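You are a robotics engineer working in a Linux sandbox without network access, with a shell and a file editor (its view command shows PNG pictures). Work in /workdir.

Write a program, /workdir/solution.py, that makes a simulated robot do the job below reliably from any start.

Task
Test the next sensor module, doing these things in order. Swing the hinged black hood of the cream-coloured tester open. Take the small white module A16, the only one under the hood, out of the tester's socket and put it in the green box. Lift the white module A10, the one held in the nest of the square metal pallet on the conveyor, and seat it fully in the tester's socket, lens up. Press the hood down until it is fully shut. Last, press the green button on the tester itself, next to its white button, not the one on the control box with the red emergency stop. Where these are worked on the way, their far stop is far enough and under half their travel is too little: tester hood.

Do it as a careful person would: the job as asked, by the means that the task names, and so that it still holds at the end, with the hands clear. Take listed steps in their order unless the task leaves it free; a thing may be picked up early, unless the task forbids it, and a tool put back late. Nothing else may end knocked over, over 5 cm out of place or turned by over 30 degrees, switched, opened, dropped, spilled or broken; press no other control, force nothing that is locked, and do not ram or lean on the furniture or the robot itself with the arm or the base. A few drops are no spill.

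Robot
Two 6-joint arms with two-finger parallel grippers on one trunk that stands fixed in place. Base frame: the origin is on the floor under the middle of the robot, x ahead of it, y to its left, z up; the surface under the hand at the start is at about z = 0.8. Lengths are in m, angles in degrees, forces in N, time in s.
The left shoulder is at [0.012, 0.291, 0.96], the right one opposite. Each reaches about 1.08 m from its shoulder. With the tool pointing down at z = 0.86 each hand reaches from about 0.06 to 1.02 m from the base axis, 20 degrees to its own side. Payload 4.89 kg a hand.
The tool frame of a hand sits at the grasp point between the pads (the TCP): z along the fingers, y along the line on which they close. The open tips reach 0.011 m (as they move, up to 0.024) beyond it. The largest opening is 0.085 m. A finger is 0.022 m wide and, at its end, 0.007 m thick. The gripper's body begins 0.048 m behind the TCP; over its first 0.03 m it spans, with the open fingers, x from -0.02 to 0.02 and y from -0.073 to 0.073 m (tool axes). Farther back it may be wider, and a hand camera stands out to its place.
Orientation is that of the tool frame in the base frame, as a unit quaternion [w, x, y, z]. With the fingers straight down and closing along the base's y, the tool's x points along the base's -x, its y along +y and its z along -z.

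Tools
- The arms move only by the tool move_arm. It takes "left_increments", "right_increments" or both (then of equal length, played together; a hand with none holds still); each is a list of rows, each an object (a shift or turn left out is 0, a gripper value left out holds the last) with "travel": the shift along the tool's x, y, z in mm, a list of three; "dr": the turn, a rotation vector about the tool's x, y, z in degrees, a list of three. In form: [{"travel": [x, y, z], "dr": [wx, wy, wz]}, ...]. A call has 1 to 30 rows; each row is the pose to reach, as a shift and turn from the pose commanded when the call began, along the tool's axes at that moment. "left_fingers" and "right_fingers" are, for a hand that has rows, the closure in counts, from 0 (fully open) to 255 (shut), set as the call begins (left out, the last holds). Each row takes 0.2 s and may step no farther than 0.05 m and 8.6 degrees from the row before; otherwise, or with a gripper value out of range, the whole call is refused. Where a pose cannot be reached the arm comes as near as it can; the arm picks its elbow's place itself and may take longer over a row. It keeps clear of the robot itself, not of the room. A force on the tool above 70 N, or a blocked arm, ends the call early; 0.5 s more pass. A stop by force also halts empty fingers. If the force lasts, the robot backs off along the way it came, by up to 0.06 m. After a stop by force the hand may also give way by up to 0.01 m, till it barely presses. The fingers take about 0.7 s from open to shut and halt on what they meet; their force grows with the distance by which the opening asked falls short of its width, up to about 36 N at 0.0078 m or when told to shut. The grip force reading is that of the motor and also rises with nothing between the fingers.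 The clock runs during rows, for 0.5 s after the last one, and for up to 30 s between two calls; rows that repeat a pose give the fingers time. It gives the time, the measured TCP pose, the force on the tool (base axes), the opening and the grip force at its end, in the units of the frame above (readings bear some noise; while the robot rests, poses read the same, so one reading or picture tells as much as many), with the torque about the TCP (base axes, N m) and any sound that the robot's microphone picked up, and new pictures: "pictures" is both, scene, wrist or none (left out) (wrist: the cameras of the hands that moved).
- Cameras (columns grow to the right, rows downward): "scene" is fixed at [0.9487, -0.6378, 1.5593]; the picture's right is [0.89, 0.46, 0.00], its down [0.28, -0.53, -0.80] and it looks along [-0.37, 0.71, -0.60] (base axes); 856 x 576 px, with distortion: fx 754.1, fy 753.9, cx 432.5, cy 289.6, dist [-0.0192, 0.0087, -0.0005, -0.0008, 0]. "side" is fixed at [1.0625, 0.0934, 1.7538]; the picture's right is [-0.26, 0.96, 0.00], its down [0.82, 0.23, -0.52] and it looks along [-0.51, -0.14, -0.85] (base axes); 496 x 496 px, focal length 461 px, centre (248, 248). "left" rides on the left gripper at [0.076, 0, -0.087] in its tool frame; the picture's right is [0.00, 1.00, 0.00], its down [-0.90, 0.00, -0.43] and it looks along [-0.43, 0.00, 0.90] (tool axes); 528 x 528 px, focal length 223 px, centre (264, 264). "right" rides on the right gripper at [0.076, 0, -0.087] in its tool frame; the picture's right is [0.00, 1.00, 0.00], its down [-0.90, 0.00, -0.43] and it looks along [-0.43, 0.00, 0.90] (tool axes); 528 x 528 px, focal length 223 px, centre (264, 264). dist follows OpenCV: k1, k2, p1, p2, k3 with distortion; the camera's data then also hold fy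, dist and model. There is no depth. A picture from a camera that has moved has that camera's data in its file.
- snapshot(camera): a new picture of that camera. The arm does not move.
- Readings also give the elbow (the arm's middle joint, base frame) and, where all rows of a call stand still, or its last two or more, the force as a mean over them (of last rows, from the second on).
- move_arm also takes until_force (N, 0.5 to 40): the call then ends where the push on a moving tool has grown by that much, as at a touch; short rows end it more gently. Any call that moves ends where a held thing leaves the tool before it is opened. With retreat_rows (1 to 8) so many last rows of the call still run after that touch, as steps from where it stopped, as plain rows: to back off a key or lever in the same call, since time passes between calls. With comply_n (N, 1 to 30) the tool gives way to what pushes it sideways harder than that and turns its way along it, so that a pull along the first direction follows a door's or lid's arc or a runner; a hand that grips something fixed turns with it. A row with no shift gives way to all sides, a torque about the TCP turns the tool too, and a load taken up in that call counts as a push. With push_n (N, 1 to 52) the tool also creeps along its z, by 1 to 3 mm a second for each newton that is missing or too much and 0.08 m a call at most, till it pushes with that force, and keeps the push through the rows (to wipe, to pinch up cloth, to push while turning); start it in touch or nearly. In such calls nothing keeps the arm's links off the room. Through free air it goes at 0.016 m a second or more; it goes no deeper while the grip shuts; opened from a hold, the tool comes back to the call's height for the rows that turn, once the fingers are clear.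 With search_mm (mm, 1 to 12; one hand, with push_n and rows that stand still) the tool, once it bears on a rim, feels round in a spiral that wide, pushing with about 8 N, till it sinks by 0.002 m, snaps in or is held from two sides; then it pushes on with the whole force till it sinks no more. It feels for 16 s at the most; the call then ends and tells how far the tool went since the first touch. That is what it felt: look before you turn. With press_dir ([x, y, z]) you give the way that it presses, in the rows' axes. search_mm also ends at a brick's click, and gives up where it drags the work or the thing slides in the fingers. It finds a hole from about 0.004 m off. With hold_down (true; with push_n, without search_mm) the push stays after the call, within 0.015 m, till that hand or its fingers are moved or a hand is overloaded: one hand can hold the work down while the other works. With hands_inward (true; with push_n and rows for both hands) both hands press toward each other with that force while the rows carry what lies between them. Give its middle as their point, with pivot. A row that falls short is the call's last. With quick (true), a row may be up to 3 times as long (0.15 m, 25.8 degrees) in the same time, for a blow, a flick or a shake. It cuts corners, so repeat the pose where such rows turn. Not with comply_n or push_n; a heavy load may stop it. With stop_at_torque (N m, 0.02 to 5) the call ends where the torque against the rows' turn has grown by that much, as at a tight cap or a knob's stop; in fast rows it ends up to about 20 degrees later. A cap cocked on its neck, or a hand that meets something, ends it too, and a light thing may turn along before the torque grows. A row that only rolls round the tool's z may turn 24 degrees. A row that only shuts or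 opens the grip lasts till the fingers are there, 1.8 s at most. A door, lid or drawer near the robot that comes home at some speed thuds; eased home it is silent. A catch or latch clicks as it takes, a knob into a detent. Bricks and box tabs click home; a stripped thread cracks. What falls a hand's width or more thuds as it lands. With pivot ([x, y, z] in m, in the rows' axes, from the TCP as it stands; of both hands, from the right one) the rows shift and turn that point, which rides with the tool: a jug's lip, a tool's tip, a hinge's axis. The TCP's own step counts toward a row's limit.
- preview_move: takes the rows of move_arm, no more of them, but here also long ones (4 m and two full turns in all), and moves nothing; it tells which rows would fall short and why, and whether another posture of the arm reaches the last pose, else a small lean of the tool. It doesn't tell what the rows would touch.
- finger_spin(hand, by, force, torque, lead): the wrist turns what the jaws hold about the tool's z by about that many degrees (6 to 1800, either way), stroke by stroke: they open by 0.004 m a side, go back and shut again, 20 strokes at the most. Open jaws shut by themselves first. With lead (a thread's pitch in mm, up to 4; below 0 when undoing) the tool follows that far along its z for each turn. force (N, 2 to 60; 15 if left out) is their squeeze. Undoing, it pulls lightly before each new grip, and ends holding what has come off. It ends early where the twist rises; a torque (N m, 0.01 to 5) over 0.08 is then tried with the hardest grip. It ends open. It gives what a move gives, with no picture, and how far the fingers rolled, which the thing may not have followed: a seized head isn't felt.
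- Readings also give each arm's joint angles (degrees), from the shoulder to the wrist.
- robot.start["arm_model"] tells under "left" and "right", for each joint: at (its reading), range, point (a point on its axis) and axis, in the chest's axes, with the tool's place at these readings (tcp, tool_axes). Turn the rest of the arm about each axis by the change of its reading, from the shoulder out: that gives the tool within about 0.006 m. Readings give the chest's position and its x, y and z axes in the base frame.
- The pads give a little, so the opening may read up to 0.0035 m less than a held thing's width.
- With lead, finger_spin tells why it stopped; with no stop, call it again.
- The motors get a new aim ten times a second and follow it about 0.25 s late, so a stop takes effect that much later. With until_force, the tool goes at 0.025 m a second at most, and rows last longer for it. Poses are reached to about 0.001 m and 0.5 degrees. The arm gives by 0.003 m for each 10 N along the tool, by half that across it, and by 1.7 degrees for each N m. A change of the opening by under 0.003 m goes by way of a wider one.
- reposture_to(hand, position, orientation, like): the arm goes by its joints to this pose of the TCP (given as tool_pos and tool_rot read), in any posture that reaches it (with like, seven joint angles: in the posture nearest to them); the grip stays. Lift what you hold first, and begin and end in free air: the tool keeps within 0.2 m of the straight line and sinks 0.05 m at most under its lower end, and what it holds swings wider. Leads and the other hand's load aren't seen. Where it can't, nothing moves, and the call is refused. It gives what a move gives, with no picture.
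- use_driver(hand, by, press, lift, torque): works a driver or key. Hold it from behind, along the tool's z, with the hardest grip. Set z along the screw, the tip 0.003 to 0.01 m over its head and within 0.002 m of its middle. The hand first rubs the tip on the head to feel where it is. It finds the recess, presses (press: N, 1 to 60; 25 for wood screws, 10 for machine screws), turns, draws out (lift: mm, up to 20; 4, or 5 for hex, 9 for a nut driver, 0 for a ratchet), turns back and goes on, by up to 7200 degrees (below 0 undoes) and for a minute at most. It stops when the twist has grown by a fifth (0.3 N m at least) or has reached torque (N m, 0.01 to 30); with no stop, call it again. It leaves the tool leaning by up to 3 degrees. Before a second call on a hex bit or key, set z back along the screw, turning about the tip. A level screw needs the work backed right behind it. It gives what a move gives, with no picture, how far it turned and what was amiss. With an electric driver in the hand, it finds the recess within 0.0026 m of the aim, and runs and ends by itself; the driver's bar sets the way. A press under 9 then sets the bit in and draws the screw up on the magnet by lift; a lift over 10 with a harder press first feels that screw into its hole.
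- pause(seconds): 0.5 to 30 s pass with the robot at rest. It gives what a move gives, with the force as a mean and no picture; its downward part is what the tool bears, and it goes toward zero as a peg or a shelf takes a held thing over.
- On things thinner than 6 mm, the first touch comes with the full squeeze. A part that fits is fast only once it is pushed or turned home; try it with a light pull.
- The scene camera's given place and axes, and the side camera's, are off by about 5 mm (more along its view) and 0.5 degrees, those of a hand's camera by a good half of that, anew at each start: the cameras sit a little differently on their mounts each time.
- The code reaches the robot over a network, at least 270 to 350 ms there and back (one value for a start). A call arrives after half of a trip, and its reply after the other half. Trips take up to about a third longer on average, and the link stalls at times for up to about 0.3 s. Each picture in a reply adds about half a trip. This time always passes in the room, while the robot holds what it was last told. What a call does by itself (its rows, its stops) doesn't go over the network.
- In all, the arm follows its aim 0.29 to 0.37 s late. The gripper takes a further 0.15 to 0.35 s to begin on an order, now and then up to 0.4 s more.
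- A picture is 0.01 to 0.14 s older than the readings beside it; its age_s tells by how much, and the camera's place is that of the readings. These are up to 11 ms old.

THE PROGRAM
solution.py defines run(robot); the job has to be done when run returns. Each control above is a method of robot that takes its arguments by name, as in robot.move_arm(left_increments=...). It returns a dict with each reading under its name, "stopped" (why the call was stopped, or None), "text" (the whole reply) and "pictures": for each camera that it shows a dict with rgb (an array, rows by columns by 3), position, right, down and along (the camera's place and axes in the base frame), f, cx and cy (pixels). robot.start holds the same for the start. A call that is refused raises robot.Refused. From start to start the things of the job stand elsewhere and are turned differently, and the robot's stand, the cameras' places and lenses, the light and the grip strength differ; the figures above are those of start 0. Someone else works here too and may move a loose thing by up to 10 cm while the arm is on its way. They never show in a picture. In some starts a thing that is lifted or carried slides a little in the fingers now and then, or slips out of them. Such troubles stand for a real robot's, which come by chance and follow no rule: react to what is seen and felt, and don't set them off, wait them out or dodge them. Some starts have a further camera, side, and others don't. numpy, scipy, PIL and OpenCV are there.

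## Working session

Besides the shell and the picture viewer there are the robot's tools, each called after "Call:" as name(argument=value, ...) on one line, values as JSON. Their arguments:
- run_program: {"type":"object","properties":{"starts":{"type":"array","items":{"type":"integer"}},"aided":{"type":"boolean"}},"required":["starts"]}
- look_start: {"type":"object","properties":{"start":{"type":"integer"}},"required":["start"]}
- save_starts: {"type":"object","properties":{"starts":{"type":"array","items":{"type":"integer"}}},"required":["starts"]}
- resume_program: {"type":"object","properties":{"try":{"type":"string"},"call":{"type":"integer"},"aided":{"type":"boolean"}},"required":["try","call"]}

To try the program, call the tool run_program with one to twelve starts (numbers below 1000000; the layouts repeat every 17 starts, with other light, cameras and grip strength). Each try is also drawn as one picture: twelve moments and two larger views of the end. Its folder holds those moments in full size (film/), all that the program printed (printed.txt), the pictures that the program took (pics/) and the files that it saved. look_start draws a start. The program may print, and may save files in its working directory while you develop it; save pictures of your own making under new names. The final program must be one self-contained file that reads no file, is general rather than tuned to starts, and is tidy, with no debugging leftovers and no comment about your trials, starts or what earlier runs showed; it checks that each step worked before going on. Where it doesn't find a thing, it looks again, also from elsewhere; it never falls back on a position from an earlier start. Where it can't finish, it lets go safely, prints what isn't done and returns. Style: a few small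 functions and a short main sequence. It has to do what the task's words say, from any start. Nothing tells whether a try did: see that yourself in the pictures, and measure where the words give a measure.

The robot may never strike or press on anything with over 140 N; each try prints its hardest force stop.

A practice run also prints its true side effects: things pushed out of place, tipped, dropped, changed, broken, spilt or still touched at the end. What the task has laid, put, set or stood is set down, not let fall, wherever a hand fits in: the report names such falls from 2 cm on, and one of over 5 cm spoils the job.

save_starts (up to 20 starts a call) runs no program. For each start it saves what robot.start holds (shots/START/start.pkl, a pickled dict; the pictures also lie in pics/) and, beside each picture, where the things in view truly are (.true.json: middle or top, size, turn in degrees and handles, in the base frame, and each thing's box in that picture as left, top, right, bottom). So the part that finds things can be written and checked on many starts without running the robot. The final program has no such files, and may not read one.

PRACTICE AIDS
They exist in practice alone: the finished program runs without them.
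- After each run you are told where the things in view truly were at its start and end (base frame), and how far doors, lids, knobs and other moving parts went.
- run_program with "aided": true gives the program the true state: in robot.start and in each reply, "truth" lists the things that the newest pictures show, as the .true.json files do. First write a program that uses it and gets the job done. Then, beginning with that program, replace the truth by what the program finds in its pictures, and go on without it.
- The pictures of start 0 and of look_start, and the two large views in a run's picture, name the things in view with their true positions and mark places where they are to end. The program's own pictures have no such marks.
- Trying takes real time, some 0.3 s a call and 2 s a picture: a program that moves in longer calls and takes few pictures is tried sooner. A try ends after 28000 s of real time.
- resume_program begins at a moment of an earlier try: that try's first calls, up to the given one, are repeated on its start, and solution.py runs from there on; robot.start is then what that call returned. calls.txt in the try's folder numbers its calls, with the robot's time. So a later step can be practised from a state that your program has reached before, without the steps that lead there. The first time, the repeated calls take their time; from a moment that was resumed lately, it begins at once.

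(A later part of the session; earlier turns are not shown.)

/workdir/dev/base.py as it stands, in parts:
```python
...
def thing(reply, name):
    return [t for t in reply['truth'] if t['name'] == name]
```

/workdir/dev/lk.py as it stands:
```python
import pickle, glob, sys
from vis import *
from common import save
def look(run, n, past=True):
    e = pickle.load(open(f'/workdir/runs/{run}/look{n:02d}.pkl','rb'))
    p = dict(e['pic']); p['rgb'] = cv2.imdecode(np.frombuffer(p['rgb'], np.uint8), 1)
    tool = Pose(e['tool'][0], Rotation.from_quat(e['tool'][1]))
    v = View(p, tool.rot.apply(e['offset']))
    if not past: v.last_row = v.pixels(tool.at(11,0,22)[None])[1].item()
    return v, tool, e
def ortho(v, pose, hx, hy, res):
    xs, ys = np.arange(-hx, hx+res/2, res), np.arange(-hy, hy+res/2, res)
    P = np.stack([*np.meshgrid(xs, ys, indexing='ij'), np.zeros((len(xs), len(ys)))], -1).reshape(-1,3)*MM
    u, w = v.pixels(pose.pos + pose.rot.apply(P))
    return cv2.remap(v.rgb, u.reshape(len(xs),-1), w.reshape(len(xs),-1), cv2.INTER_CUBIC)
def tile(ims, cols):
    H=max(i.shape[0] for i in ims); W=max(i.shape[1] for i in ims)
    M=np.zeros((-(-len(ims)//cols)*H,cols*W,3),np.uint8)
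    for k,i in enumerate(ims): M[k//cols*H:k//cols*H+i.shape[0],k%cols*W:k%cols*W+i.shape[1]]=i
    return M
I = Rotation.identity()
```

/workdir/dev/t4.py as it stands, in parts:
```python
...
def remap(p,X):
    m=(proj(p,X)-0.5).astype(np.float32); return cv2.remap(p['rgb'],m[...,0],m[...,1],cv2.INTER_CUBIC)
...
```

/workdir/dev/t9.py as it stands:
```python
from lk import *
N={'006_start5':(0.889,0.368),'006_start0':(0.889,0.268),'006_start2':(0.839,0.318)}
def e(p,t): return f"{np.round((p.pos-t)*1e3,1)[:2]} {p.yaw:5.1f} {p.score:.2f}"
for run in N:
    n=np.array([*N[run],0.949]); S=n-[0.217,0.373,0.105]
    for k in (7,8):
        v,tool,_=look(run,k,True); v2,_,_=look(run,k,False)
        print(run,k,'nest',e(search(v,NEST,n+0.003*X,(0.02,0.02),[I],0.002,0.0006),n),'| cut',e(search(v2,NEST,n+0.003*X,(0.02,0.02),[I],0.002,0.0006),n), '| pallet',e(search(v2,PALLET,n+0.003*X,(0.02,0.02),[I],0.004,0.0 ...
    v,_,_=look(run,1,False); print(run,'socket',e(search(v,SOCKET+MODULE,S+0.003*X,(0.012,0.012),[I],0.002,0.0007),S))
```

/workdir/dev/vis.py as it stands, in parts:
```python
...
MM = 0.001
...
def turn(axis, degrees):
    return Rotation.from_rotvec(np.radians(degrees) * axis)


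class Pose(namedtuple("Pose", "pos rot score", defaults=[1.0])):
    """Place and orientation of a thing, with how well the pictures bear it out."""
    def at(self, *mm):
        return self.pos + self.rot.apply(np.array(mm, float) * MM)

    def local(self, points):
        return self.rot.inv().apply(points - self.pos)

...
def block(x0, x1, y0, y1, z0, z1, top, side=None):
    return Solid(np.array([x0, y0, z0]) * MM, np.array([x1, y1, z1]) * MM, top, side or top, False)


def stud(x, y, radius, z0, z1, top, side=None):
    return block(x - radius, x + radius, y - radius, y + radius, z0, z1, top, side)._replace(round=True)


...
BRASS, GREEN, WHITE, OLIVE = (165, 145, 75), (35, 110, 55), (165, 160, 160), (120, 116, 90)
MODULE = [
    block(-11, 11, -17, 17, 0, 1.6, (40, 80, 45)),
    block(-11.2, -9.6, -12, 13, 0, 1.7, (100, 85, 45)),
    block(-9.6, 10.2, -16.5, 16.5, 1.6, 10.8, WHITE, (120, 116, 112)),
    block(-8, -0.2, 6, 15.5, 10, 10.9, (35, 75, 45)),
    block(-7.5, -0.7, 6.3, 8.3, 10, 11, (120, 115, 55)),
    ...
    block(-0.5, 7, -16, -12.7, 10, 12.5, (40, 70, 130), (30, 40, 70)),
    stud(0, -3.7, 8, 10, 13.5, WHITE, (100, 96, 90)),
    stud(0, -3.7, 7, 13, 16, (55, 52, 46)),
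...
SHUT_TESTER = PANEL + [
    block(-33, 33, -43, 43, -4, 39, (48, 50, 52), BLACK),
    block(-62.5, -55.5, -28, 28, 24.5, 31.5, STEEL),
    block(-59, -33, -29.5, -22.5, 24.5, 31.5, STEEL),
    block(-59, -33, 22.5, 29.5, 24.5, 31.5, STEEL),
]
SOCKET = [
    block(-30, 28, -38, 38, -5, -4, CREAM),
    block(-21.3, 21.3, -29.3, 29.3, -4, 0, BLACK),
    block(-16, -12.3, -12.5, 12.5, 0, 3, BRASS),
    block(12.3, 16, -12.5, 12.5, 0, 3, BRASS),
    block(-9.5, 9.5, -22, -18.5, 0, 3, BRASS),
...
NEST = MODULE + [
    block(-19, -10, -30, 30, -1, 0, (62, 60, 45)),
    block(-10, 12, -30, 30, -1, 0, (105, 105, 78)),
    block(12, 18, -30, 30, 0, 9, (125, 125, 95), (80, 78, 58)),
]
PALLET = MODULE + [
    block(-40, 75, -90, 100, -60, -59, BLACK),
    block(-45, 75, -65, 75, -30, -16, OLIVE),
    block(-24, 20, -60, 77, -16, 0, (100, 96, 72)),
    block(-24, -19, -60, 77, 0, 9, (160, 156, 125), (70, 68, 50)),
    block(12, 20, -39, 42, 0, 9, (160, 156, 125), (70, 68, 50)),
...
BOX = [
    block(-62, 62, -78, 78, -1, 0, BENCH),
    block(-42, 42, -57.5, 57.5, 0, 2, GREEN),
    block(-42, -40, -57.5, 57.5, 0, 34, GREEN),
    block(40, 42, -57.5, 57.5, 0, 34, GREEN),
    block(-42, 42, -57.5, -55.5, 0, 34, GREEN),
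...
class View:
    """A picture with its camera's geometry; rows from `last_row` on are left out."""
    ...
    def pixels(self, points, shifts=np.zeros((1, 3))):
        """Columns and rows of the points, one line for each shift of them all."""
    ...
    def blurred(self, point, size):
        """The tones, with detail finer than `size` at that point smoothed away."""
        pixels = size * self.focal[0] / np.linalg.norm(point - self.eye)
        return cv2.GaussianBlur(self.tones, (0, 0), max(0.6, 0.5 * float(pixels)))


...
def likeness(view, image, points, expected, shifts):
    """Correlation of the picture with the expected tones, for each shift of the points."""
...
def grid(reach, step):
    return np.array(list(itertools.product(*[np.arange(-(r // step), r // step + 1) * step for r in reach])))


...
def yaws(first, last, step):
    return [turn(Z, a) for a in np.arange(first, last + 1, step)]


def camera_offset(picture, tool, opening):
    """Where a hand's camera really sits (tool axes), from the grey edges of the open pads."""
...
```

View /workdir/dev/a.png

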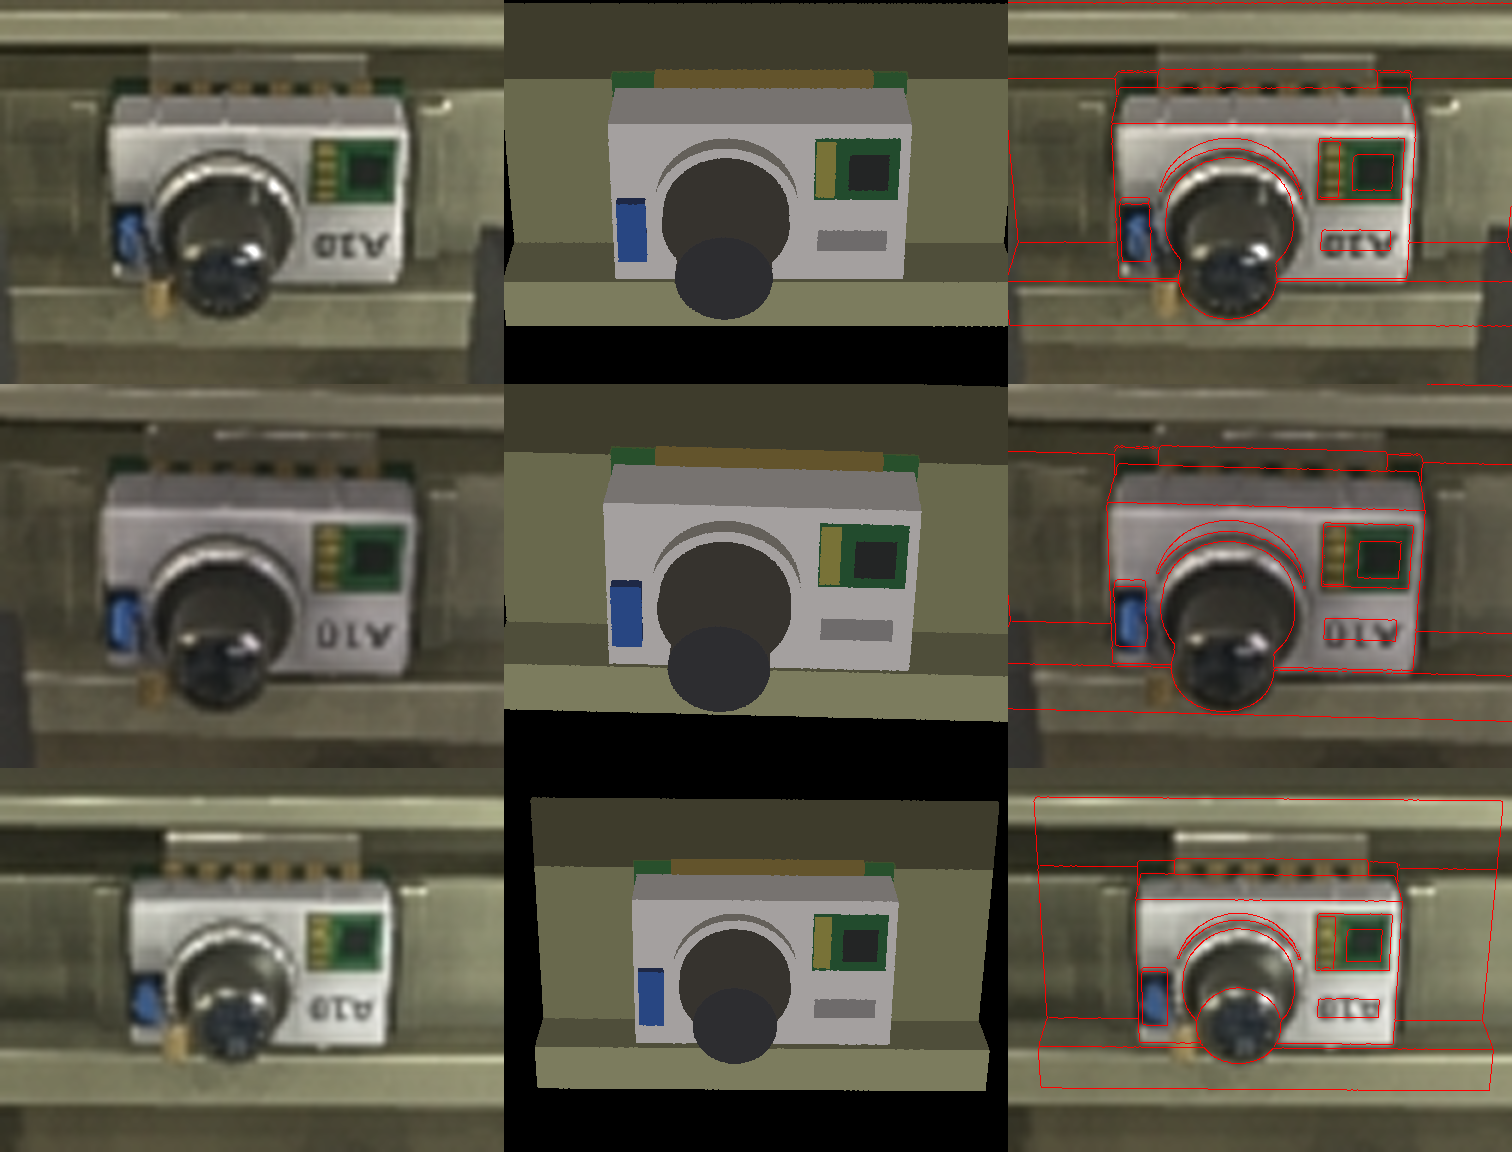

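```bash
cd /workdir/dev; python3 - <<'EOF'
s=open('vis.py').read()
s=s.replace("""    block(-19, -10, -30, 30, -1, 0, (62, 60, 45)),
    block(-10, 12, -30, 30, -1, 0, (105, 105, 78)),
    block(12, 18, -30, 30, 0, 9, (125, 125, 95), (80, 78, 58)),
""","""    block(-24, -20, -30, 30, 0, 9, (160, 156, 125)),
    block(-20, -8.5, -30, 30, -1, 0, (62, 60, 45)),
    block(-8.5, 13, -30, 30, -1, 0, (105, 105, 78)),
    block(12.5, 20, -30, 30, 0, 9, (125, 125, 95), (80, 78, 58)),
""")
s=s.replace("stud(0, -3.7, 8, 10, 13.5, WHITE, (100, 96, 90)),","stud(0, -3.7, 8, 10, 13.5, (130, 126, 120), WHITE),")
open('vis.py','w').write(s)
EOF
python3 t9.py
cat > main2.py <<'EOF'


# ---------------------------------------------------------------- moving
FULL_OPEN, MODULE_WIDTH, GRIP_HEIGHT = 0.0852, 0.034, 27


class Unfinished(Exception):
    """A step could not be done; the message says why."""


def above(point, yaw=0.0, lean=0.0, spin=0.0):
    """Tool pose at a point, fingers down, leaning by `lean` towards the heading `yaw`."""
    return Pose(np.array(point, float), turn(Z, yaw) * turn(Y, lean) * turn(Z, spin) * turn(Y, 180))


def over(thing, x, y, z):
    return above(thing.at(x, y, z), thing.yaw)


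class Hand:
    def __init__(self, robot, side):
        self.robot, self.side, self.reply = robot, side, robot.start
        self.offset, _ = camera_offset(robot.start["pictures"][side], self.tool, self.opening)

    @property
    def tool(self):
        w, x, y, z = self.reply[f"{self.side}_tool_rot"]
        return Pose(np.array(self.reply[f"{self.side}_tool_pos"], float), Rotation.from_quat([x, y, z, w]))

    @property
    def opening(self):
        return self.reply[f"{self.side}_opening"]

    @property
    def holds(self):
        return abs(self.opening - MODULE_WIDTH) < 0.003

    def play(self, poses, width=None, **options):
        """One call of the arm, a row for each pose; True unless it was stopped."""
        tool = self.tool
        options[f"{self.side}_increments"] = [
            {"travel": (tool.local(p.pos) / MM).tolist(), "dr": np.degrees((tool.rot.inv() * p.rot).as_rotvec()).tolist()}
            for p in poses]
        if width is not None:
            options[f"{self.side}_fingers"] = int(round(255 * (1 - width / FULL_OPEN)))
        self.reply = self.robot.move_arm(**options)
        return not self.reply["stopped"]

    def move(self, *way, step=0.03, **options):
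        """Go through the poses on straight lines; True if the last one was reached."""
        poses, last = [], self.tool
        for pose in way:
            swing = np.degrees((last.rot.inv() * pose.rot).magnitude())
            count = int(max(1, np.ceil(np.linalg.norm(pose.pos - last.pos) / step), np.ceil(swing / 7)))
            blend = Slerp([0, 1], Rotation.concatenate([last.rot, pose.rot]))
            poses += [Pose(last.pos + (pose.pos - last.pos) * t, blend(t)) for t in np.arange(1, count + 1) / count]
            last = pose
        poses += [last] * 2
        return all(self.play(poses[i:i + 30], **options) for i in range(0, len(poses), 30))

    def settle(self, pose, **options):
        """Go to a pose in free air and take out what the arm misses it by."""
        for _ in range(3):
            if not self.move(pose, **options) or np.linalg.norm(self.tool.pos - pose.pos) < 0.6 * MM:
                return

    def rise(self, mm):
        return self.move(Pose(self.tool.pos + mm * MM * Z, self.tool.rot), step=0.012)

    def fingers(self, width):
        self.play([self.tool] * 4, width)

    def look(self, clear_from=22):
        """A picture of the hand's camera, without the rows from `clear_from` mm along the fingers back."""
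        reply = self.robot.snapshot(camera=self.side)
        view = View(reply["pictures"][self.side], self.tool.rot.apply(self.offset))
        view.last_row = view.pixels(self.tool.at(11, 0, clear_from)[None])[1].item()
        return view


def handle(tester, angle, back=17):
    bar = tester.at(*(np.array([39, 0, 0]) + turn(Y, angle).apply([-98, 0, 28])))
    tool = above(bar, tester.yaw, -15, 90)
    return Pose(tool.at(0, 0, -back), tool.rot)


def swing_hood(hand, tester, first, last):
    hand.move(handle(tester, first, 55), width=0.019)
    hand.move(handle(tester, first), step=0.005, until_force=8)
    hand.fingers(0)
    if 0.005 < hand.opening < 0.011:
        hand.move(*[handle(tester, a) for a in first + (last - first) * np.sin(np.linspace(0, np.pi / 2, 26)[1:])])
    hand.fingers(0.018)
    hand.move(Pose(hand.tool.at(0, 0, -43), hand.tool.rot))


def wording(view, tester):
    points = tester.at(-93.5, -28, -2) + tester.rot.apply(grid((7, 28, 0), 0.5) * MM)
    return points, cv2.remap(view.blurred(points[0], 0.0015), *view.pixels(points), cv2.INTER_LINEAR)[0]


def shows(view, word):
    points, expected = word
    s = likeness(view, view.blurred(points[0], 0.0015), points, expected, grid((3, 3, 0), 0.5) * MM).max()
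    note("shows %.2f" % s)
    return s > 0.8


def pick(hand, module, back=0):
    grip = over(module, -back, 0, GRIP_HEIGHT)
    hand.move(over(module, -back, 0, 55), width=0.046)
    hand.settle(over(module, -back, 0, 40))
    hand.look(-20)
    hand.move(grip, step=0.004, until_force=5)
    if hand.tool.pos[2] < grip.pos[2] + 1.5 * MM:
        hand.fingers(0)
    hand.look(-20)
    if not hand.holds:
        hand.fingers(0.046)
        hand.rise(40)
        raise Unfinished("bad grip")
    return hand.tool.local(module.pos)


def carry(hand, *way):
    for pose in way:
        ok = hand.move(pose)
        hand.look()
        if not ok or not hand.holds:
            hand.fingers(FULL_OPEN)
            hand.look()
            hand.rise(40)
            hand.look()
            debug_scene(hand.robot)
            raise Unfinished("LOST")


def job(robot, left, right):
    scene = View(robot.start["pictures"]["scene"])
    tester = search(scene, SHUT_TESTER, np.array([0.62, -0.05, 0.844]), (0.24, 0.4), yaws(-24, 24, 12), 0.008, 0.003)
    x, y, z = tester.local(left.tool.pos) / MM
    left.move(over(tester, -280, y, z), over(tester, -280, 520, 240))
    right.move(over(tester, -50, 0, 140))
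    view = right.look()
    tester = search(view, SHUT_TESTER, tester.pos, (0.04, 0.04), [tester.rot], 0.004, 0.0015)
    ready = wording(view, tester)
    swing_hood(right, tester, 0, 103)
    right.move(over(tester, 0, 0, 140), over(tester, 0, 0, 70), width=0.046)
    view = right.look()
    loaded = wording(view, tester)
    shows(view, ready)
    socket = search(view, SOCKET + MODULE, tester.pos, (0.012, 0.012), [tester.rot], 0.002, 0.0007)
    pick(right, Pose(socket.pos, tester.rot))
    carry(right, over(socket, 0, 0, 75))
    box = search(View(robot.snapshot(camera="scene")["pictures"]["scene"]), BOX, np.array([0.35, 0, 0.8]), (0.25, 0.35), yaws(-90, 60, 30), 0.01, 0.003)
    carry(right, above(box.pos + 0.12 * Z + 0.03 * X))
    for _ in range(3):
        box = search(right.look(), BOX, box.pos, (0.13, 0.13), yaws(-90, 60, 30), 0.008, 0.002)
        if np.linalg.norm((right.tool.pos - box.pos)[:2]) < 0.01:
            break
        carry(right, above(box.pos + 0.09 * Z))
    right.move(above(box.pos + 0.045 * Z), step=0.012)
    right.move(above(box.pos + 0.02 * Z), step=0.004, until_force=4)
    right.look()
    right.fingers(0.044)
    right.move(above(box.pos + 0.1 * Z))
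    right.look()
    right.move(over(tester, -120, -280, 200))
    nest = search(scene, PALLET, tester.at(260, 420, 105), (0.13, 0.2), [tester.rot], 0.005, 0.002)
    left.move(over(tester, 130, 520, 215), over(nest, 0, 0, 85), width=0.046)
    nest = search(left.look(), NEST, nest.pos, (0.03, 0.03), [tester.rot], 0.002, 0.0006)
    held = pick(left, Pose(nest.pos, tester.rot), 3)
    carry(left, over(nest, -3, 0, 70), over(tester, 130, 520, 175), over(tester, 0, 520, 160), over(tester, -260, 520, 75), over(tester, -260, 50, 75), over(tester, -130, 0, 75), over(tester, 10, 0, 75))
    socket = search(left.look(33), SOCKET, tester.pos, (0.012, 0.012), [tester.rot], 0.002, 0.0007)
    socket = Pose(socket.pos, tester.rot)
    for dx in (0, -2, 2, -4, 4):
        left.settle(over(socket, held[0] / MM + dx, 0, 38))
        left.look()
        left.move(over(socket, held[0] / MM + dx, 0, 20), step=0.002, until_force=6)
        if shows(left.look(), loaded):
            break
        left.rise(8)
    left.fingers(0.044)
    left.move(over(socket, 0, 0, 70))
    shows(left.look(), loaded)
    left.move(over(tester, -130, 0, 130), over(tester, -280, 50, 200), over(tester, -280, 400, 240))
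    right.move(over(tester, 0, 0, 150), width=0.019)
    swing_hood(right, tester, 104, -1)
    right.move(over(tester, -22, 0, 90), over(tester, -22, 0, 72), width=0)
    right.move(over(tester, -22, 0, 55), step=0.002, until_force=15)
    right.move(over(tester, -22, 0, 90), over(tester, -60, 0, 100))
    shows(right.look(), ready)
    right.move(over(tester, -130, -50, 80))
    right.settle(over(tester, -130, -50, 38))
    right.move(over(tester, -130, -50, 18), step=0.002, until_force=12)
    right.move(over(tester, -130, -50, 90), over(tester, -60, 0, 130))
    shows(right.look(), ready)


def run(robot):
    left, right = Hand(robot, "left"), Hand(robot, "right")
    try:
        job(robot, left, right)
        print("done")
    except Unfinished as e:
        print("Not done:", e)
EOF
cat > dbg.py <<'EOF'


import pickle as _pk
_N = [0]
def note(*a):
    with open("log.txt", "a") as f: print(*a, file=f)
def _mods(reply):
    return [t for t in reply.get("truth", []) if t["name"] == "sensor module" and not (abs(t["centre"][2] - 0.819) < 0.0015 and t["tilt"] == 0 and abs(t["yaw"] + 90) < 4 and t["centre"][0] > 0.5)]
def _boxes(reply):
    return [(t["centre"], t["yaw"]) for t in reply.get("truth", []) if t["name"] == "green pass box"]
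def debug_scene(robot):
    r = robot.snapshot(camera="scene"); note("  SCENE", [(t["centre"], t["yaw"], t["tilt"]) for t in _mods(r)], _boxes(r))
_play, _search, _run = Hand.play, search, run
def _dplay(h, poses, width=None, **o):
    ok = _play(h, poses, width, **o); r = h.reply; aim = poses[-1]
    note("t=%.1f" % r["clock"], h.side[0], aim.pos.round(4), "err", ((h.tool.pos - aim.pos) / MM).round(1), np.degrees((h.tool.rot * aim.rot.inv()).as_rotvec()).round(1),
         "F", r[h.side + "_ft_force"], "w", h.opening, r.get("heard", ""), (r["stopped"] or "")[:160].replace("the force on the tool changed by as much as was asked", "TOUCH").split(";")[0])
    return ok
Hand.play = _dplay
def search(view, shape, *a):
    p = _search(view, shape, *a)
    name = [k for k, v in globals().items() if isinstance(v, list) and k.isupper() and len(v) == len(shape) and all(x is y for x, y in zip(v, shape))]
    note("  FIT", name, p.pos.round(4), "yaw %.1f" % p.yaw, "score %.2f" % p.score)
    return p
class _Spy:
    def __init__(s, robot): s._r = robot; s.hands = {}
    def __getattr__(s, k): return getattr(s._r, k)
    def snapshot(s, camera):
        reply = s._r.snapshot(camera=camera); h = s.hands.get(camera); pic = reply["pictures"][camera]
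        e = dict(side=camera, pic={**pic, "rgb": cv2.imencode(".png", pic["rgb"])[1].tobytes()}, truth=reply.get("truth"))
        if h:
            e.update(offset=h.offset, tool=(h.tool.pos, h.tool.rot.as_quat()), w=h.opening)
            near = [t for t in _mods(reply) if np.linalg.norm(t["centre"] - h.tool.pos) < 0.4]
            note("  LOOK", _N[0], [((h.tool.local(np.array(t["centre"])) / MM).round(1).tolist(), t["centre"], t["yaw"], t["tilt"]) for t in near], _boxes(reply))
        else:
            note("  LOOK", _N[0], camera, [(t["centre"], t["yaw"], t["tilt"]) for t in _mods(reply)], _boxes(reply))
        with open("look%02d.pkl" % _N[0], "wb") as f: _pk.dump(e, f)
        _N[0] += 1
        return reply
_init = Hand.__init__
def _dinit(h, robot, side, *a):
    _init(h, robot, side, *a); robot.hands[side] = h; note(side, "camera", (h.offset / MM).round(1))
Hand.__init__ = _dinit
def run(robot):
    _run(_Spy(robot))
EOF
cat vis.py main2.py dbg.py > ../solution.py; python3 -c "import sys; sys.path.insert(0,'/workdir'); import solution"
```

```text
006_start5 7 nest [1.1 0.2]   0.1 0.59 | cut [1.1 0.2]   0.1 0.59 | pallet [ 1.4 -0.2]   1.1 0.75
006_start5 8 nest [1.2 0.2]   0.4 0.61 | cut [1.5 0.1]  -0.0 0.50 | pallet [ 1.2 -0.3]   1.0 0.75
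006_start5 socket [-0.  -0.4]   0.1 0.87
006_start0 7 nest [1.1 0.1]   0.5 0.61 | cut [1.1 0.1]   0.5 0.61 | pallet [ 1.  -0.6]   1.2 0.73
006_start0 8 nest [1.3 0.1]   0.9 0.65 | cut [1.7 0.1]   0.4 0.51 | pallet [ 1.4 -1.4]   1.1 0.72
006_start0 socket [ 0.7 -0.1]  -0.0 0.87
006_start2 7 nest [0.9 0. ]   0.6 0.57 | cut [0.9 0. ]   0.6 0.57 | pallet [ 0.9 -0.7]   1.1 0.73
006_start2 8 nest [1.1 0.2]   0.9 0.59 | cut [1.4 0.1]   0.1 0.49 | pallet [ 1.3 -0.9]   0.8 0.74
006_start2 socket [ 0.4 -0.3]   0.4 0.88
```

Call:
run_program(starts=[0,2,3,4,6,7], aided=true)

```text
start 0: the program ran to its end; ended at 186 s after 86 calls; force stops 0; side effects: none; picture: runs/007_start0/film.png
truly, at the start (base frame, m): tester hood middle [0.668, -0.105, 0.868], turned to -0.0 degrees (shut 0.0, open 105.0); green pass box middle [0.39, -0.015, 0.817], turned -10.0 degrees; sensor module middle [0.889, 0.268, 0.963], turned -90.0 degrees; tester socket top [0.672, -0.105, 0.844], turned -90.0 degrees; test button middle [0.542, -0.155, 0.843], slid to -0.0 (shut 0.0, open 0.003); emergency stop button middle [0.56, -0.372, 0.881], slid to 0.0 (shut 0.0, open 0.007); feed button middle [0.544, -0.305, 0.855], slid to -0.0 (shut 0.0, open 0.003); return button middle [0.544, -0.252, 0.855], slid to -0.0 (shut 0.0, open 0.003); nest switch middle [0.595, -0.25, 0.861], turned to 0.0 degrees (shut 0.0, open 90.0); main switch middle [0.65, -0.372, 0.862], turned to 90.0 degrees (shut 0.0, open 90.0); store button middle [0.542, -0.122, 0.843], slid to -0.0 (shut 0.0, open 0.003); sensor module middle [0.567, 0.131, 0.819], turned -89.0 degrees; sensor module middle [0.568, 0.077, 0.819], turned -89.0 degrees; sensor module middle [0.569, 0.023, 0.819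], turned -89.0 degrees; trim dial middle [0.55, -0.068, 0.849], turned to 0.0 degrees (shut -90.0, open 90.0); sensor module middle [0.621, 0.133, 0.819], turned -89.0 degrees
truly, at the end (base frame, m): tester hood middle [0.668, -0.105, 0.868], turned to -0.0 degrees (shut 0.0, open 105.0); sensor module middle [0.392, -0.016, 0.818], turned -90.0 degrees; green pass box middle [0.39, -0.015, 0.817], turned -10.0 degrees; sensor module middle [0.672, -0.105, 0.858], turned -90.0 degrees; tester socket top [0.672, -0.105, 0.844], turned -90.0 degrees; test button middle [0.542, -0.155, 0.843], slid to -0.0 (shut 0.0, open 0.003); trim dial middle [0.55, -0.068, 0.849], turned to 0.0 degrees (shut -90.0, open 90.0); store button middle [0.542, -0.122, 0.843], slid to -0.0 (shut 0.0, open 0.003); nest switch middle [0.595, -0.25, 0.861], turned to 0.0 degrees (shut 0.0, open 90.0); return button middle [0.544, -0.252, 0.855], slid to -0.0 (shut 0.0, open 0.003); sensor module middle [0.569, 0.023, 0.819], turned -89.0 degrees; feed button middle [0.544, -0.305, 0.855], slid to -0.0 (shut 0.0, open 0.003); sensor module middle [0.568, 0.077, 0.819], turned -89.0 degrees; black module tray middle [0.595, 0.078, 0.807], turned -89.0 degrees; sensor module middle [0.621, 0.133, 0.819], turned -89.0 degrees; emergency stop button middle [0.56, -0.372, 0.881], slid to 0.0 (shut 0.0, open 0.007)
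truly, parts that move: tester hood turns from 0 (shut) to 105 (open) degrees: -0 at the start, -0 to 105 on the way, -0 at the end; test button slides from 0 (shut) to 3 (open) mm: -0 at the start, -0 to 2.3 on the way, -0 at the end; emergency stop button slides from 0 (shut) to 7 (open) mm: 0 at the start, 0 to 0 on the way, 0 at the end; feed button slides from 0 (shut) to 3 (open) mm: -0 at the start, -0 to -0 on the way, -0 at the end; return button slides from 0 (shut) to 3 (open) mm: -0 at the start, -0 to -0 on the way, -0 at the end; nest switch turns from 0 (shut) to 90 (open) degrees: 0 at the start, 0 to 0 on the way, 0 at the end; main switch turns from 0 (shut) to 90 (open) degrees: 90 at the start, 90 to 90 on the way, 90 at the end; store button slides from 0 (shut) to 3 (open) mm: -0 at the start, -0 to -0 on the way, -0 at the end
done

start 2: the program ran to its end; ended at 186 s after 85 calls; force stops 0; side effects: none; picture: runs/007_start2/film.png
truly, at the start (base frame, m): tester hood middle [0.618, -0.055, 0.868], turned to -0.0 degrees (shut 0.0, open 105.0); green pass box middle [0.234, 0.016, 0.817], turned -20.0 degrees; sensor module middle [0.839, 0.318, 0.963], turned -90.0 degrees; tester socket top [0.622, -0.055, 0.844], turned -90.0 degrees; test button middle [0.492, -0.105, 0.843], slid to -0.0 (shut 0.0, open 0.003); main switch middle [0.6, -0.322, 0.862], turned to 90.0 degrees (shut 0.0, open 90.0); emergency stop button middle [0.51, -0.322, 0.881], slid to 0.0 (shut 0.0, open 0.007); feed button middle [0.494, -0.255, 0.855], slid to -0.0 (shut 0.0, open 0.003); nest switch middle [0.545, -0.2, 0.861], turned to 0.0 degrees (shut 0.0, open 90.0); return button middle [0.494, -0.202, 0.855], slid to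 -0.0 (shut 0.0, open 0.003); sensor module middle [0.517, 0.181, 0.819], turned -88.0 degrees; red reject box middle [0.534, -0.525, 0.817], turned -93.0 degrees; sensor module middle [0.518, 0.127, 0.819], turned -88.0 degrees; sensor module middle [0.571, 0.183, 0.819], turned -88.0 degrees; sensor module middle [0.519, 0.073, 0.819], turned -88.0 degrees; trim dial middle [0.5, -0.018, 0.849], turned to 0.0 degrees (shut -90.0, open 90.0)
truly, at the end (base frame, m): tester hood middle [0.618, -0.055, 0.868], turned to -0.0 degrees (shut 0.0, open 105.0); sensor module middle [0.236, 0.016, 0.818], turned -90.0 degrees; green pass box middle [0.234, 0.016, 0.817], turned -20.0 degrees; sensor module middle [0.622, -0.055, 0.858], turned -90.0 degrees; tester socket top [0.622, -0.055, 0.844], turned -90.0 degrees; test button middle [0.492, -0.105, 0.843], slid to -0.0 (shut 0.0, open 0.003); trim dial middle [0.5, -0.018, 0.849], turned to 0.0 degrees (shut -90.0, open 90.0); store button middle [0.492, -0.072, 0.843], slid to -0.0 (shut 0.0, open 0.003); nest switch middle [0.545, -0.2, 0.861], turned to 0.0 degrees (shut 0.0, open 90.0); return button middle [0.494, -0.202, 0.855], slid to -0.0 (shut 0.0, open 0.003); sensor module middle [0.519, 0.073, 0.819], turned -88.0 degrees; feed button middle [0.494, -0.255, 0.855], slid to -0.0 (shut 0.0, open 0.003); sensor module middle [0.518, 0.127, 0.819], turned -88.0 degrees; black module tray middle [0.545, 0.128, 0.807], turned -88.0 degrees; emergency stop button middle [0.51, -0.322, 0.881], slid to 0.0 (shut 0.0, open 0.007); sensor module middle [0.571, 0.183, 0.819], turned -88.0 degrees
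truly, parts that move: tester hood turns from 0 (shut) to 105 (open) degrees: -0 at the start, -0 to 105 on the way, -0 at the end; test button slides from 0 (shut) to 3 (open) mm: -0 at the start, -0 to 2.4 on the way, -0 at the end; main switch turns from 0 (shut) to 90 (open) degrees: 90 at the start, 90 to 90 on the way, 90 at the end; emergency stop button slides from 0 (shut) to 7 (open) mm: 0 at the start, 0 to 0 on the way, 0 at the end; feed button slides from 0 (shut) to 3 (open) mm: -0 at the start, -0 to -0 on the way, -0 at the end; nest switch turns from 0 (shut) to 90 (open) degrees: 0 at the start, 0 to 0 on the way, 0 at the end; return button slides from 0 (shut) to 3 (open) mm: -0 at the start, -0 to -0 on the way, -0 at the end; trim dial turns from -90 (shut) to 90 (open) degrees: 0 at the start, 0 to 0 on the way, 0 at the end
done

start 3: the program ran to its end; ended at 116 s after 60 calls; force stops 0; side effects: none; picture: runs/007_start3/film.png
truly, at the start (base frame, m): tester hood middle [0.618, -0.005, 0.868], turned to -0.0 degrees (shut 0.0, open 105.0); green pass box middle [0.28, 0.079, 0.817], turned -143.0 degrees; sensor module middle [0.839, 0.368, 0.963], turned -90.0 degrees; tester socket top [0.622, -0.005, 0.844], turned -90.0 degrees; test button middle [0.492, -0.055, 0.843], slid to -0.0 (shut 0.0, open 0.003); nest switch middle [0.545, -0.15, 0.861], turned to 0.0 degrees (shut 0.0, open 90.0); emergency stop button middle [0.51, -0.272, 0.881], slid to 0.0 (shut 0.0, open 0.007); return button middle [0.494, -0.152, 0.855], slid to -0.0 (shut 0.0, open 0.003); feed button middle [0.494, -0.205, 0.855], slid to -0.0 (shut 0.0, open 0.003); main switch middle [0.6, -0.272, 0.862], turned to 90.0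 degrees (shut 0.0, open 90.0); store button middle [0.492, -0.022, 0.843], slid to -0.0 (shut 0.0, open 0.003); trim dial middle [0.5, 0.032, 0.849], turned to 0.0 degrees (shut -90.0, open 90.0); sensor module middle [0.518, 0.177, 0.819], turned -89.0 degrees; sensor module middle [0.519, 0.123, 0.819], turned -89.0 degrees; sensor module middle [0.517, 0.231, 0.819], turned -89.0 degrees; black module tray middle [0.545, 0.178, 0.807], turned -89.0 degrees
truly, at the end (base frame, m): tester hood middle [0.696, -0.005, 0.879], turned to 105.0 degrees (shut 0.0, open 105.0); sensor module middle [0.282, 0.079, 0.818], turned -90.0 degrees; green pass box middle [0.28, 0.079, 0.817], turned -143.0 degrees; sensor module middle [0.331, 0.424, 0.811], turned -85.0 degrees; tester socket top [0.622, -0.005, 0.844], turned -90.0 degrees; test button middle [0.492, -0.055, 0.843], slid to -0.0 (shut 0.0, open 0.003); emergency stop button middle [0.51, -0.272, 0.881], slid to 0.0 (shut 0.0, open 0.007); feed button middle [0.494, -0.205, 0.855], slid to -0.0 (shut 0.0, open 0.003); main switch middle [0.6, -0.272, 0.862], turned to 90.0 degrees (shut 0.0, open 90.0); sensor module middle [0.517, 0.231, 0.819], turned -89.0 degrees; return button middle [0.494, -0.152, 0.855], slid to -0.0 (shut 0.0, open 0.003); nest switch middle [0.545, -0.15, 0.861], turned to 0.0 degrees (shut 0.0, open 90.0); sensor module middle [0.518, 0.177, 0.819], turned -89.0 degrees; sensor module middle [0.571, 0.233, 0.819], turned -89.0 degrees; black module tray middle [0.545, 0.178, 0.807], turned -89.0 degrees; sensor module middle [0.519, 0.123, 0.819], turned -89.0 degrees
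truly, parts that move: tester hood turns from 0 (shut) to 105 (open) degrees: -0 at the start, -0 to 105 on the way, 105 at the end; test button slides from 0 (shut) to 3 (open) mm: -0 at the start, -0 to -0 on the way, -0 at the end; nest switch turns from 0 (shut) to 90 (open) degrees: 0 at the start, 0 to 0 on the way, 0 at the end; emergency stop button slides from 0 (shut) to 7 (open) mm: 0 at the start, 0 to 0 on the way, 0 at the end; return button slides from 0 (shut) to 3 (open) mm: -0 at the start, -0 to -0 on the way, -0 at the end; feed button slides from 0 (shut) to 3 (open) mm: -0 at the start, -0 to -0 on the way, -0 at the end; main switch turns from 0 (shut) to 90 (open) degrees: 90 at the start, 90 to 90 on the way, 90 at the end; store button slides from 0 (shut) to 3 (open) mm: -0 at the start, -0 to -0 on the way, -0 at the end
Not done: LOST

start 4: the program ran to its end; ended at 182 s after 86 calls; force stops 0; side effects: none; picture: runs/007_start4/film.png
truly, at the start (base frame, m): tester hood middle [0.668, -0.105, 0.868], turned to -0.0 degrees (shut 0.0, open 105.0); green pass box middle [0.294, -0.023, 0.817], turned -51.0 degrees; sensor module middle [0.889, 0.268, 0.963], turned -90.0 degrees; tester socket top [0.672, -0.105, 0.844], turned -90.0 degrees; test button middle [0.542, -0.155, 0.843], slid to -0.0 (shut 0.0, open 0.003); emergency stop button middle [0.56, -0.372, 0.881], slid to 0.0 (shut 0.0, open 0.007); feed button middle [0.544, -0.305, 0.855], slid to -0.0 (shut 0.0, open 0.003); main switch middle [0.65, -0.372, 0.862], turned to 90.0 degrees (shut 0.0, open 90.0); nest switch middle [0.595, -0.25, 0.861], turned to 0.0 degrees (shut 0.0, open 90.0); return button middle [0.544, -0.252, 0.855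], slid to -0.0 (shut 0.0, open 0.003); sensor module middle [0.567, 0.131, 0.819], turned -88.0 degrees; sensor module middle [0.568, 0.077, 0.819], turned -88.0 degrees; trim dial middle [0.55, -0.068, 0.849], turned to 0.0 degrees (shut -90.0, open 90.0); sensor module middle [0.569, 0.023, 0.819], turned -88.0 degrees; black module tray middle [0.595, 0.078, 0.807], turned -88.0 degrees; sensor module middle [0.621, 0.133, 0.819], turned -88.0 degrees
truly, at the end (base frame, m): tester hood middle [0.668, -0.105, 0.868], turned to -0.0 degrees (shut 0.0, open 105.0); sensor module middle [0.295, -0.021, 0.818], turned -90.0 degrees; green pass box middle [0.294, -0.023, 0.817], turned -51.0 degrees; sensor module middle [0.673, -0.104, 0.858], turned -90.0 degrees; tester socket top [0.672, -0.105, 0.844], turned -90.0 degrees; test button middle [0.542, -0.155, 0.843], slid to -0.0 (shut 0.0, open 0.003); trim dial middle [0.55, -0.068, 0.849], turned to 0.0 degrees (shut -90.0, open 90.0); store button middle [0.542, -0.122, 0.843], slid to -0.0 (shut 0.0, open 0.003); nest switch middle [0.595, -0.25, 0.861], turned to 0.0 degrees (shut 0.0, open 90.0); return button middle [0.544, -0.252, 0.855], slid to -0.0 (shut 0.0, open 0.003); sensor module middle [0.569, 0.023, 0.819], turned -88.0 degrees; feed button middle [0.544, -0.305, 0.855], slid to -0.0 (shut 0.0, open 0.003); sensor module middle [0.568, 0.077, 0.819], turned -88.0 degrees; black module tray middle [0.595, 0.078, 0.807], turned -88.0 degrees; sensor module middle [0.621, 0.133, 0.819], turned -88.0 degrees; sensor module middle [0.567, 0.131, 0.819], turned -88.0 degrees
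truly, parts that move: tester hood turns from 0 (shut) to 105 (open) degrees: -0 at the start, -0 to 105 on the way, -0 at the end; test button slides from 0 (shut) to 3 (open) mm: -0 at the start, -0 to 2.4 on the way, -0 at the end; emergency stop button slides from 0 (shut) to 7 (open) mm: 0 at the start, 0 to 0 on the way, 0 at the end; feed button slides from 0 (shut) to 3 (open) mm: -0 at the start, -0 to -0 on the way, -0 at the end; main switch turns from 0 (shut) to 90 (open) degrees: 90 at the start, 90 to 90 on the way, 90 at the end; nest switch turns from 0 (shut) to 90 (open) degrees: 0 at the start, 0 to 0 on the way, 0 at the end; return button slides from 0 (shut) to 3 (open) mm: -0 at the start, -0 to -0 on the way, -0 at the end; trim dial turns from -90 (shut) to 90 (open) degrees: 0 at the start, 0 to 0 on the way, 0 at the end
done

start 6: the program ran to its end; ended at 176 s after 82 calls; force stops 0; side effects: none; picture: runs/007_start6/film.png
truly, at the start (base frame, m): tester hood middle [0.668, -0.105, 0.868], turned to -0.0 degrees (shut 0.0, open 105.0); green pass box middle [0.349, -0.093, 0.817], turned 64.0 degrees; sensor module middle [0.889, 0.268, 0.963], turned -90.0 degrees; tester socket top [0.672, -0.105, 0.844], turned -90.0 degrees; test button middle [0.542, -0.155, 0.843], slid to -0.0 (shut 0.0, open 0.003); emergency stop button middle [0.56, -0.372, 0.881], slid to 0.0 (shut 0.0, open 0.007); feed button middle [0.544, -0.305, 0.855], slid to -0.0 (shut 0.0, open 0.003); return button middle [0.544, -0.252, 0.855], slid to -0.0 (shut 0.0, open 0.003); nest switch middle [0.595, -0.25, 0.861], turned to 0.0 degrees (shut 0.0, open 90.0); main switch middle [0.65, -0.372, 0.862], turned to 90.0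 degrees (shut 0.0, open 90.0); store button middle [0.542, -0.122, 0.843], slid to -0.0 (shut 0.0, open 0.003); trim dial middle [0.55, -0.068, 0.849], turned to 0.0 degrees (shut -90.0, open 90.0); sensor module middle [0.567, 0.131, 0.819], turned -88.0 degrees; sensor module middle [0.568, 0.077, 0.819], turned -88.0 degrees; sensor module middle [0.621, 0.133, 0.819], turned -88.0 degrees; sensor module middle [0.569, 0.023, 0.819], turned -88.0 degrees
truly, at the end (base frame, m): tester hood middle [0.668, -0.105, 0.868], turned to -0.0 degrees (shut 0.0, open 105.0); sensor module middle [0.349, -0.094, 0.818], turned -90.0 degrees; green pass box middle [0.349, -0.093, 0.817], turned 64.0 degrees; sensor module middle [0.672, -0.105, 0.858], turned -89.0 degrees; tester socket top [0.672, -0.105, 0.844], turned -90.0 degrees; test button middle [0.542, -0.155, 0.843], slid to -0.0 (shut 0.0, open 0.003); trim dial middle [0.55, -0.068, 0.849], turned to 0.0 degrees (shut -90.0, open 90.0); store button middle [0.542, -0.122, 0.843], slid to -0.0 (shut 0.0, open 0.003); nest switch middle [0.595, -0.25, 0.861], turned to 0.0 degrees (shut 0.0, open 90.0); return button middle [0.544, -0.252, 0.855], slid to -0.0 (shut 0.0, open 0.003); sensor module middle [0.569, 0.023, 0.819], turned -88.0 degrees; feed button middle [0.544, -0.305, 0.855], slid to -0.0 (shut 0.0, open 0.003); sensor module middle [0.568, 0.077, 0.819], turned -88.0 degrees; black module tray middle [0.595, 0.078, 0.807], turned -88.0 degrees; sensor module middle [0.621, 0.133, 0.819], turned -88.0 degrees; emergency stop button middle [0.56, -0.372, 0.881], slid to 0.0 (shut 0.0, open 0.007)
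truly, parts that move: tester hood turns from 0 (shut) to 105 (open) degrees: -0 at the start, -0 to 105 on the way, -0 at the end; test button slides from 0 (shut) to 3 (open) mm: -0 at the start, -0 to 3 on the way, -0 at the end; emergency stop button slides from 0 (shut) to 7 (open) mm: 0 at the start, 0 to 0 on the way, 0 at the end; feed button slides from 0 (shut) to 3 (open) mm: -0 at the start, -0 to -0 on the way, -0 at the end; return button slides from 0 (shut) to 3 (open) mm: -0 at the start, -0 to -0 on the way, -0 at the end; nest switch turns from 0 (shut) to 90 (open) degrees: 0 at the start, 0 to 0 on the way, 0 at the end; main switch turns from 0 (shut) to 90 (open) degrees: 90 at the start, 90 to 90 on the way, 90 at the end; store button slides from 0 (shut) to 3 (open) mm: -0 at the start, -0 to -0 on the way, -0 at the end
done

start 7: the program ran to its end; ended at 202 s after 109 calls; force stops 5, the hardest at 91 N; side effects: none; picture: runs/007_start7/film.png
truly, at the start (base frame, m): tester hood middle [0.618, -0.005, 0.868], turned to -0.0 degrees (shut 0.0, open 105.0); green pass box middle [0.273, 0.058, 0.817], turned -109.0 degrees; sensor module middle [0.839, 0.368, 0.963], turned -90.0 degrees; tester socket top [0.622, -0.005, 0.844], turned -90.0 degrees; test button middle [0.492, -0.055, 0.843], slid to -0.0 (shut 0.0, open 0.003); nest switch middle [0.545, -0.15, 0.861], turned to 0.0 degrees (shut 0.0, open 90.0); emergency stop button middle [0.51, -0.272, 0.881], slid to 0.0 (shut 0.0, open 0.007); return button middle [0.494, -0.152, 0.855], slid to -0.0 (shut 0.0, open 0.003); feed button middle [0.494, -0.205, 0.855], slid to -0.0 (shut 0.0, open 0.003); main switch middle [0.6, -0.272, 0.862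], turned to 90.0 degrees (shut 0.0, open 90.0); store button middle [0.492, -0.022, 0.843], slid to -0.0 (shut 0.0, open 0.003); trim dial middle [0.5, 0.032, 0.849], turned to 0.0 degrees (shut -90.0, open 90.0); sensor module middle [0.517, 0.231, 0.819], turned -88.0 degrees; sensor module middle [0.518, 0.177, 0.819], turned -88.0 degrees; sensor module middle [0.519, 0.123, 0.819], turned -88.0 degrees; sensor module middle [0.571, 0.233, 0.819], turned -88.0 degrees
truly, at the end (base frame, m): tester hood middle [0.618, -0.005, 0.868], turned to -0.0 degrees (shut 0.0, open 105.0); green pass box middle [0.273, 0.058, 0.817], turned -109.0 degrees; sensor module middle [0.629, -0.006, 0.861], turned -96.0 degrees; tester socket top [0.622, -0.005, 0.844], turned -90.0 degrees; test button middle [0.492, -0.055, 0.843], slid to -0.0 (shut 0.0, open 0.003); trim dial middle [0.5, 0.032, 0.849], turned to 0.0 degrees (shut -90.0, open 90.0); store button middle [0.492, -0.022, 0.843], slid to -0.0 (shut 0.0, open 0.003); nest switch middle [0.545, -0.15, 0.861], turned to 0.0 degrees (shut 0.0, open 90.0); return button middle [0.494, -0.152, 0.855], slid to -0.0 (shut 0.0, open 0.003); sensor module middle [0.519, 0.123, 0.819], turned -88.0 degrees; feed button middle [0.494, -0.205, 0.855], slid to -0.0 (shut 0.0, open 0.003); sensor module middle [0.518, 0.177, 0.819], turned -88.0 degrees; black module tray middle [0.545, 0.178, 0.807], turned -88.0 degrees; emergency stop button middle [0.51, -0.272, 0.881], slid to 0.0 (shut 0.0, open 0.007); sensor module middle [0.571, 0.233, 0.819], turned -88.0 degrees; sensor module middle [0.517, 0.231, 0.819], turned -88.0 degrees
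truly, parts that move: tester hood turns from 0 (shut) to 105 (open) degrees: -0 at the start, -0 to 105 on the way, -0 at the end; test button slides from 0 (shut) to 3 (open) mm: -0 at the start, -0 to 2.4 on the way, -0 at the end; nest switch turns from 0 (shut) to 90 (open) degrees: 0 at the start, 0 to 0 on the way, 0 at the end; emergency stop button slides from 0 (shut) to 7 (open) mm: 0 at the start, 0 to 0 on the way, 0 at the end; return button slides from 0 (shut) to 3 (open) mm: -0 at the start, -0 to -0 on the way, -0 at the end; feed button slides from 0 (shut) to 3 (open) mm: -0 at the start, -0 to -0 on the way, -0 at the end; main switch turns from 0 (shut) to 90 (open) degrees: 90 at the start, 90 to 90 on the way, 90 at the end; store button slides from 0 (shut) to 3 (open) mm: -0 at the start, -0 to -0 on the way, -0 at the end
done
```

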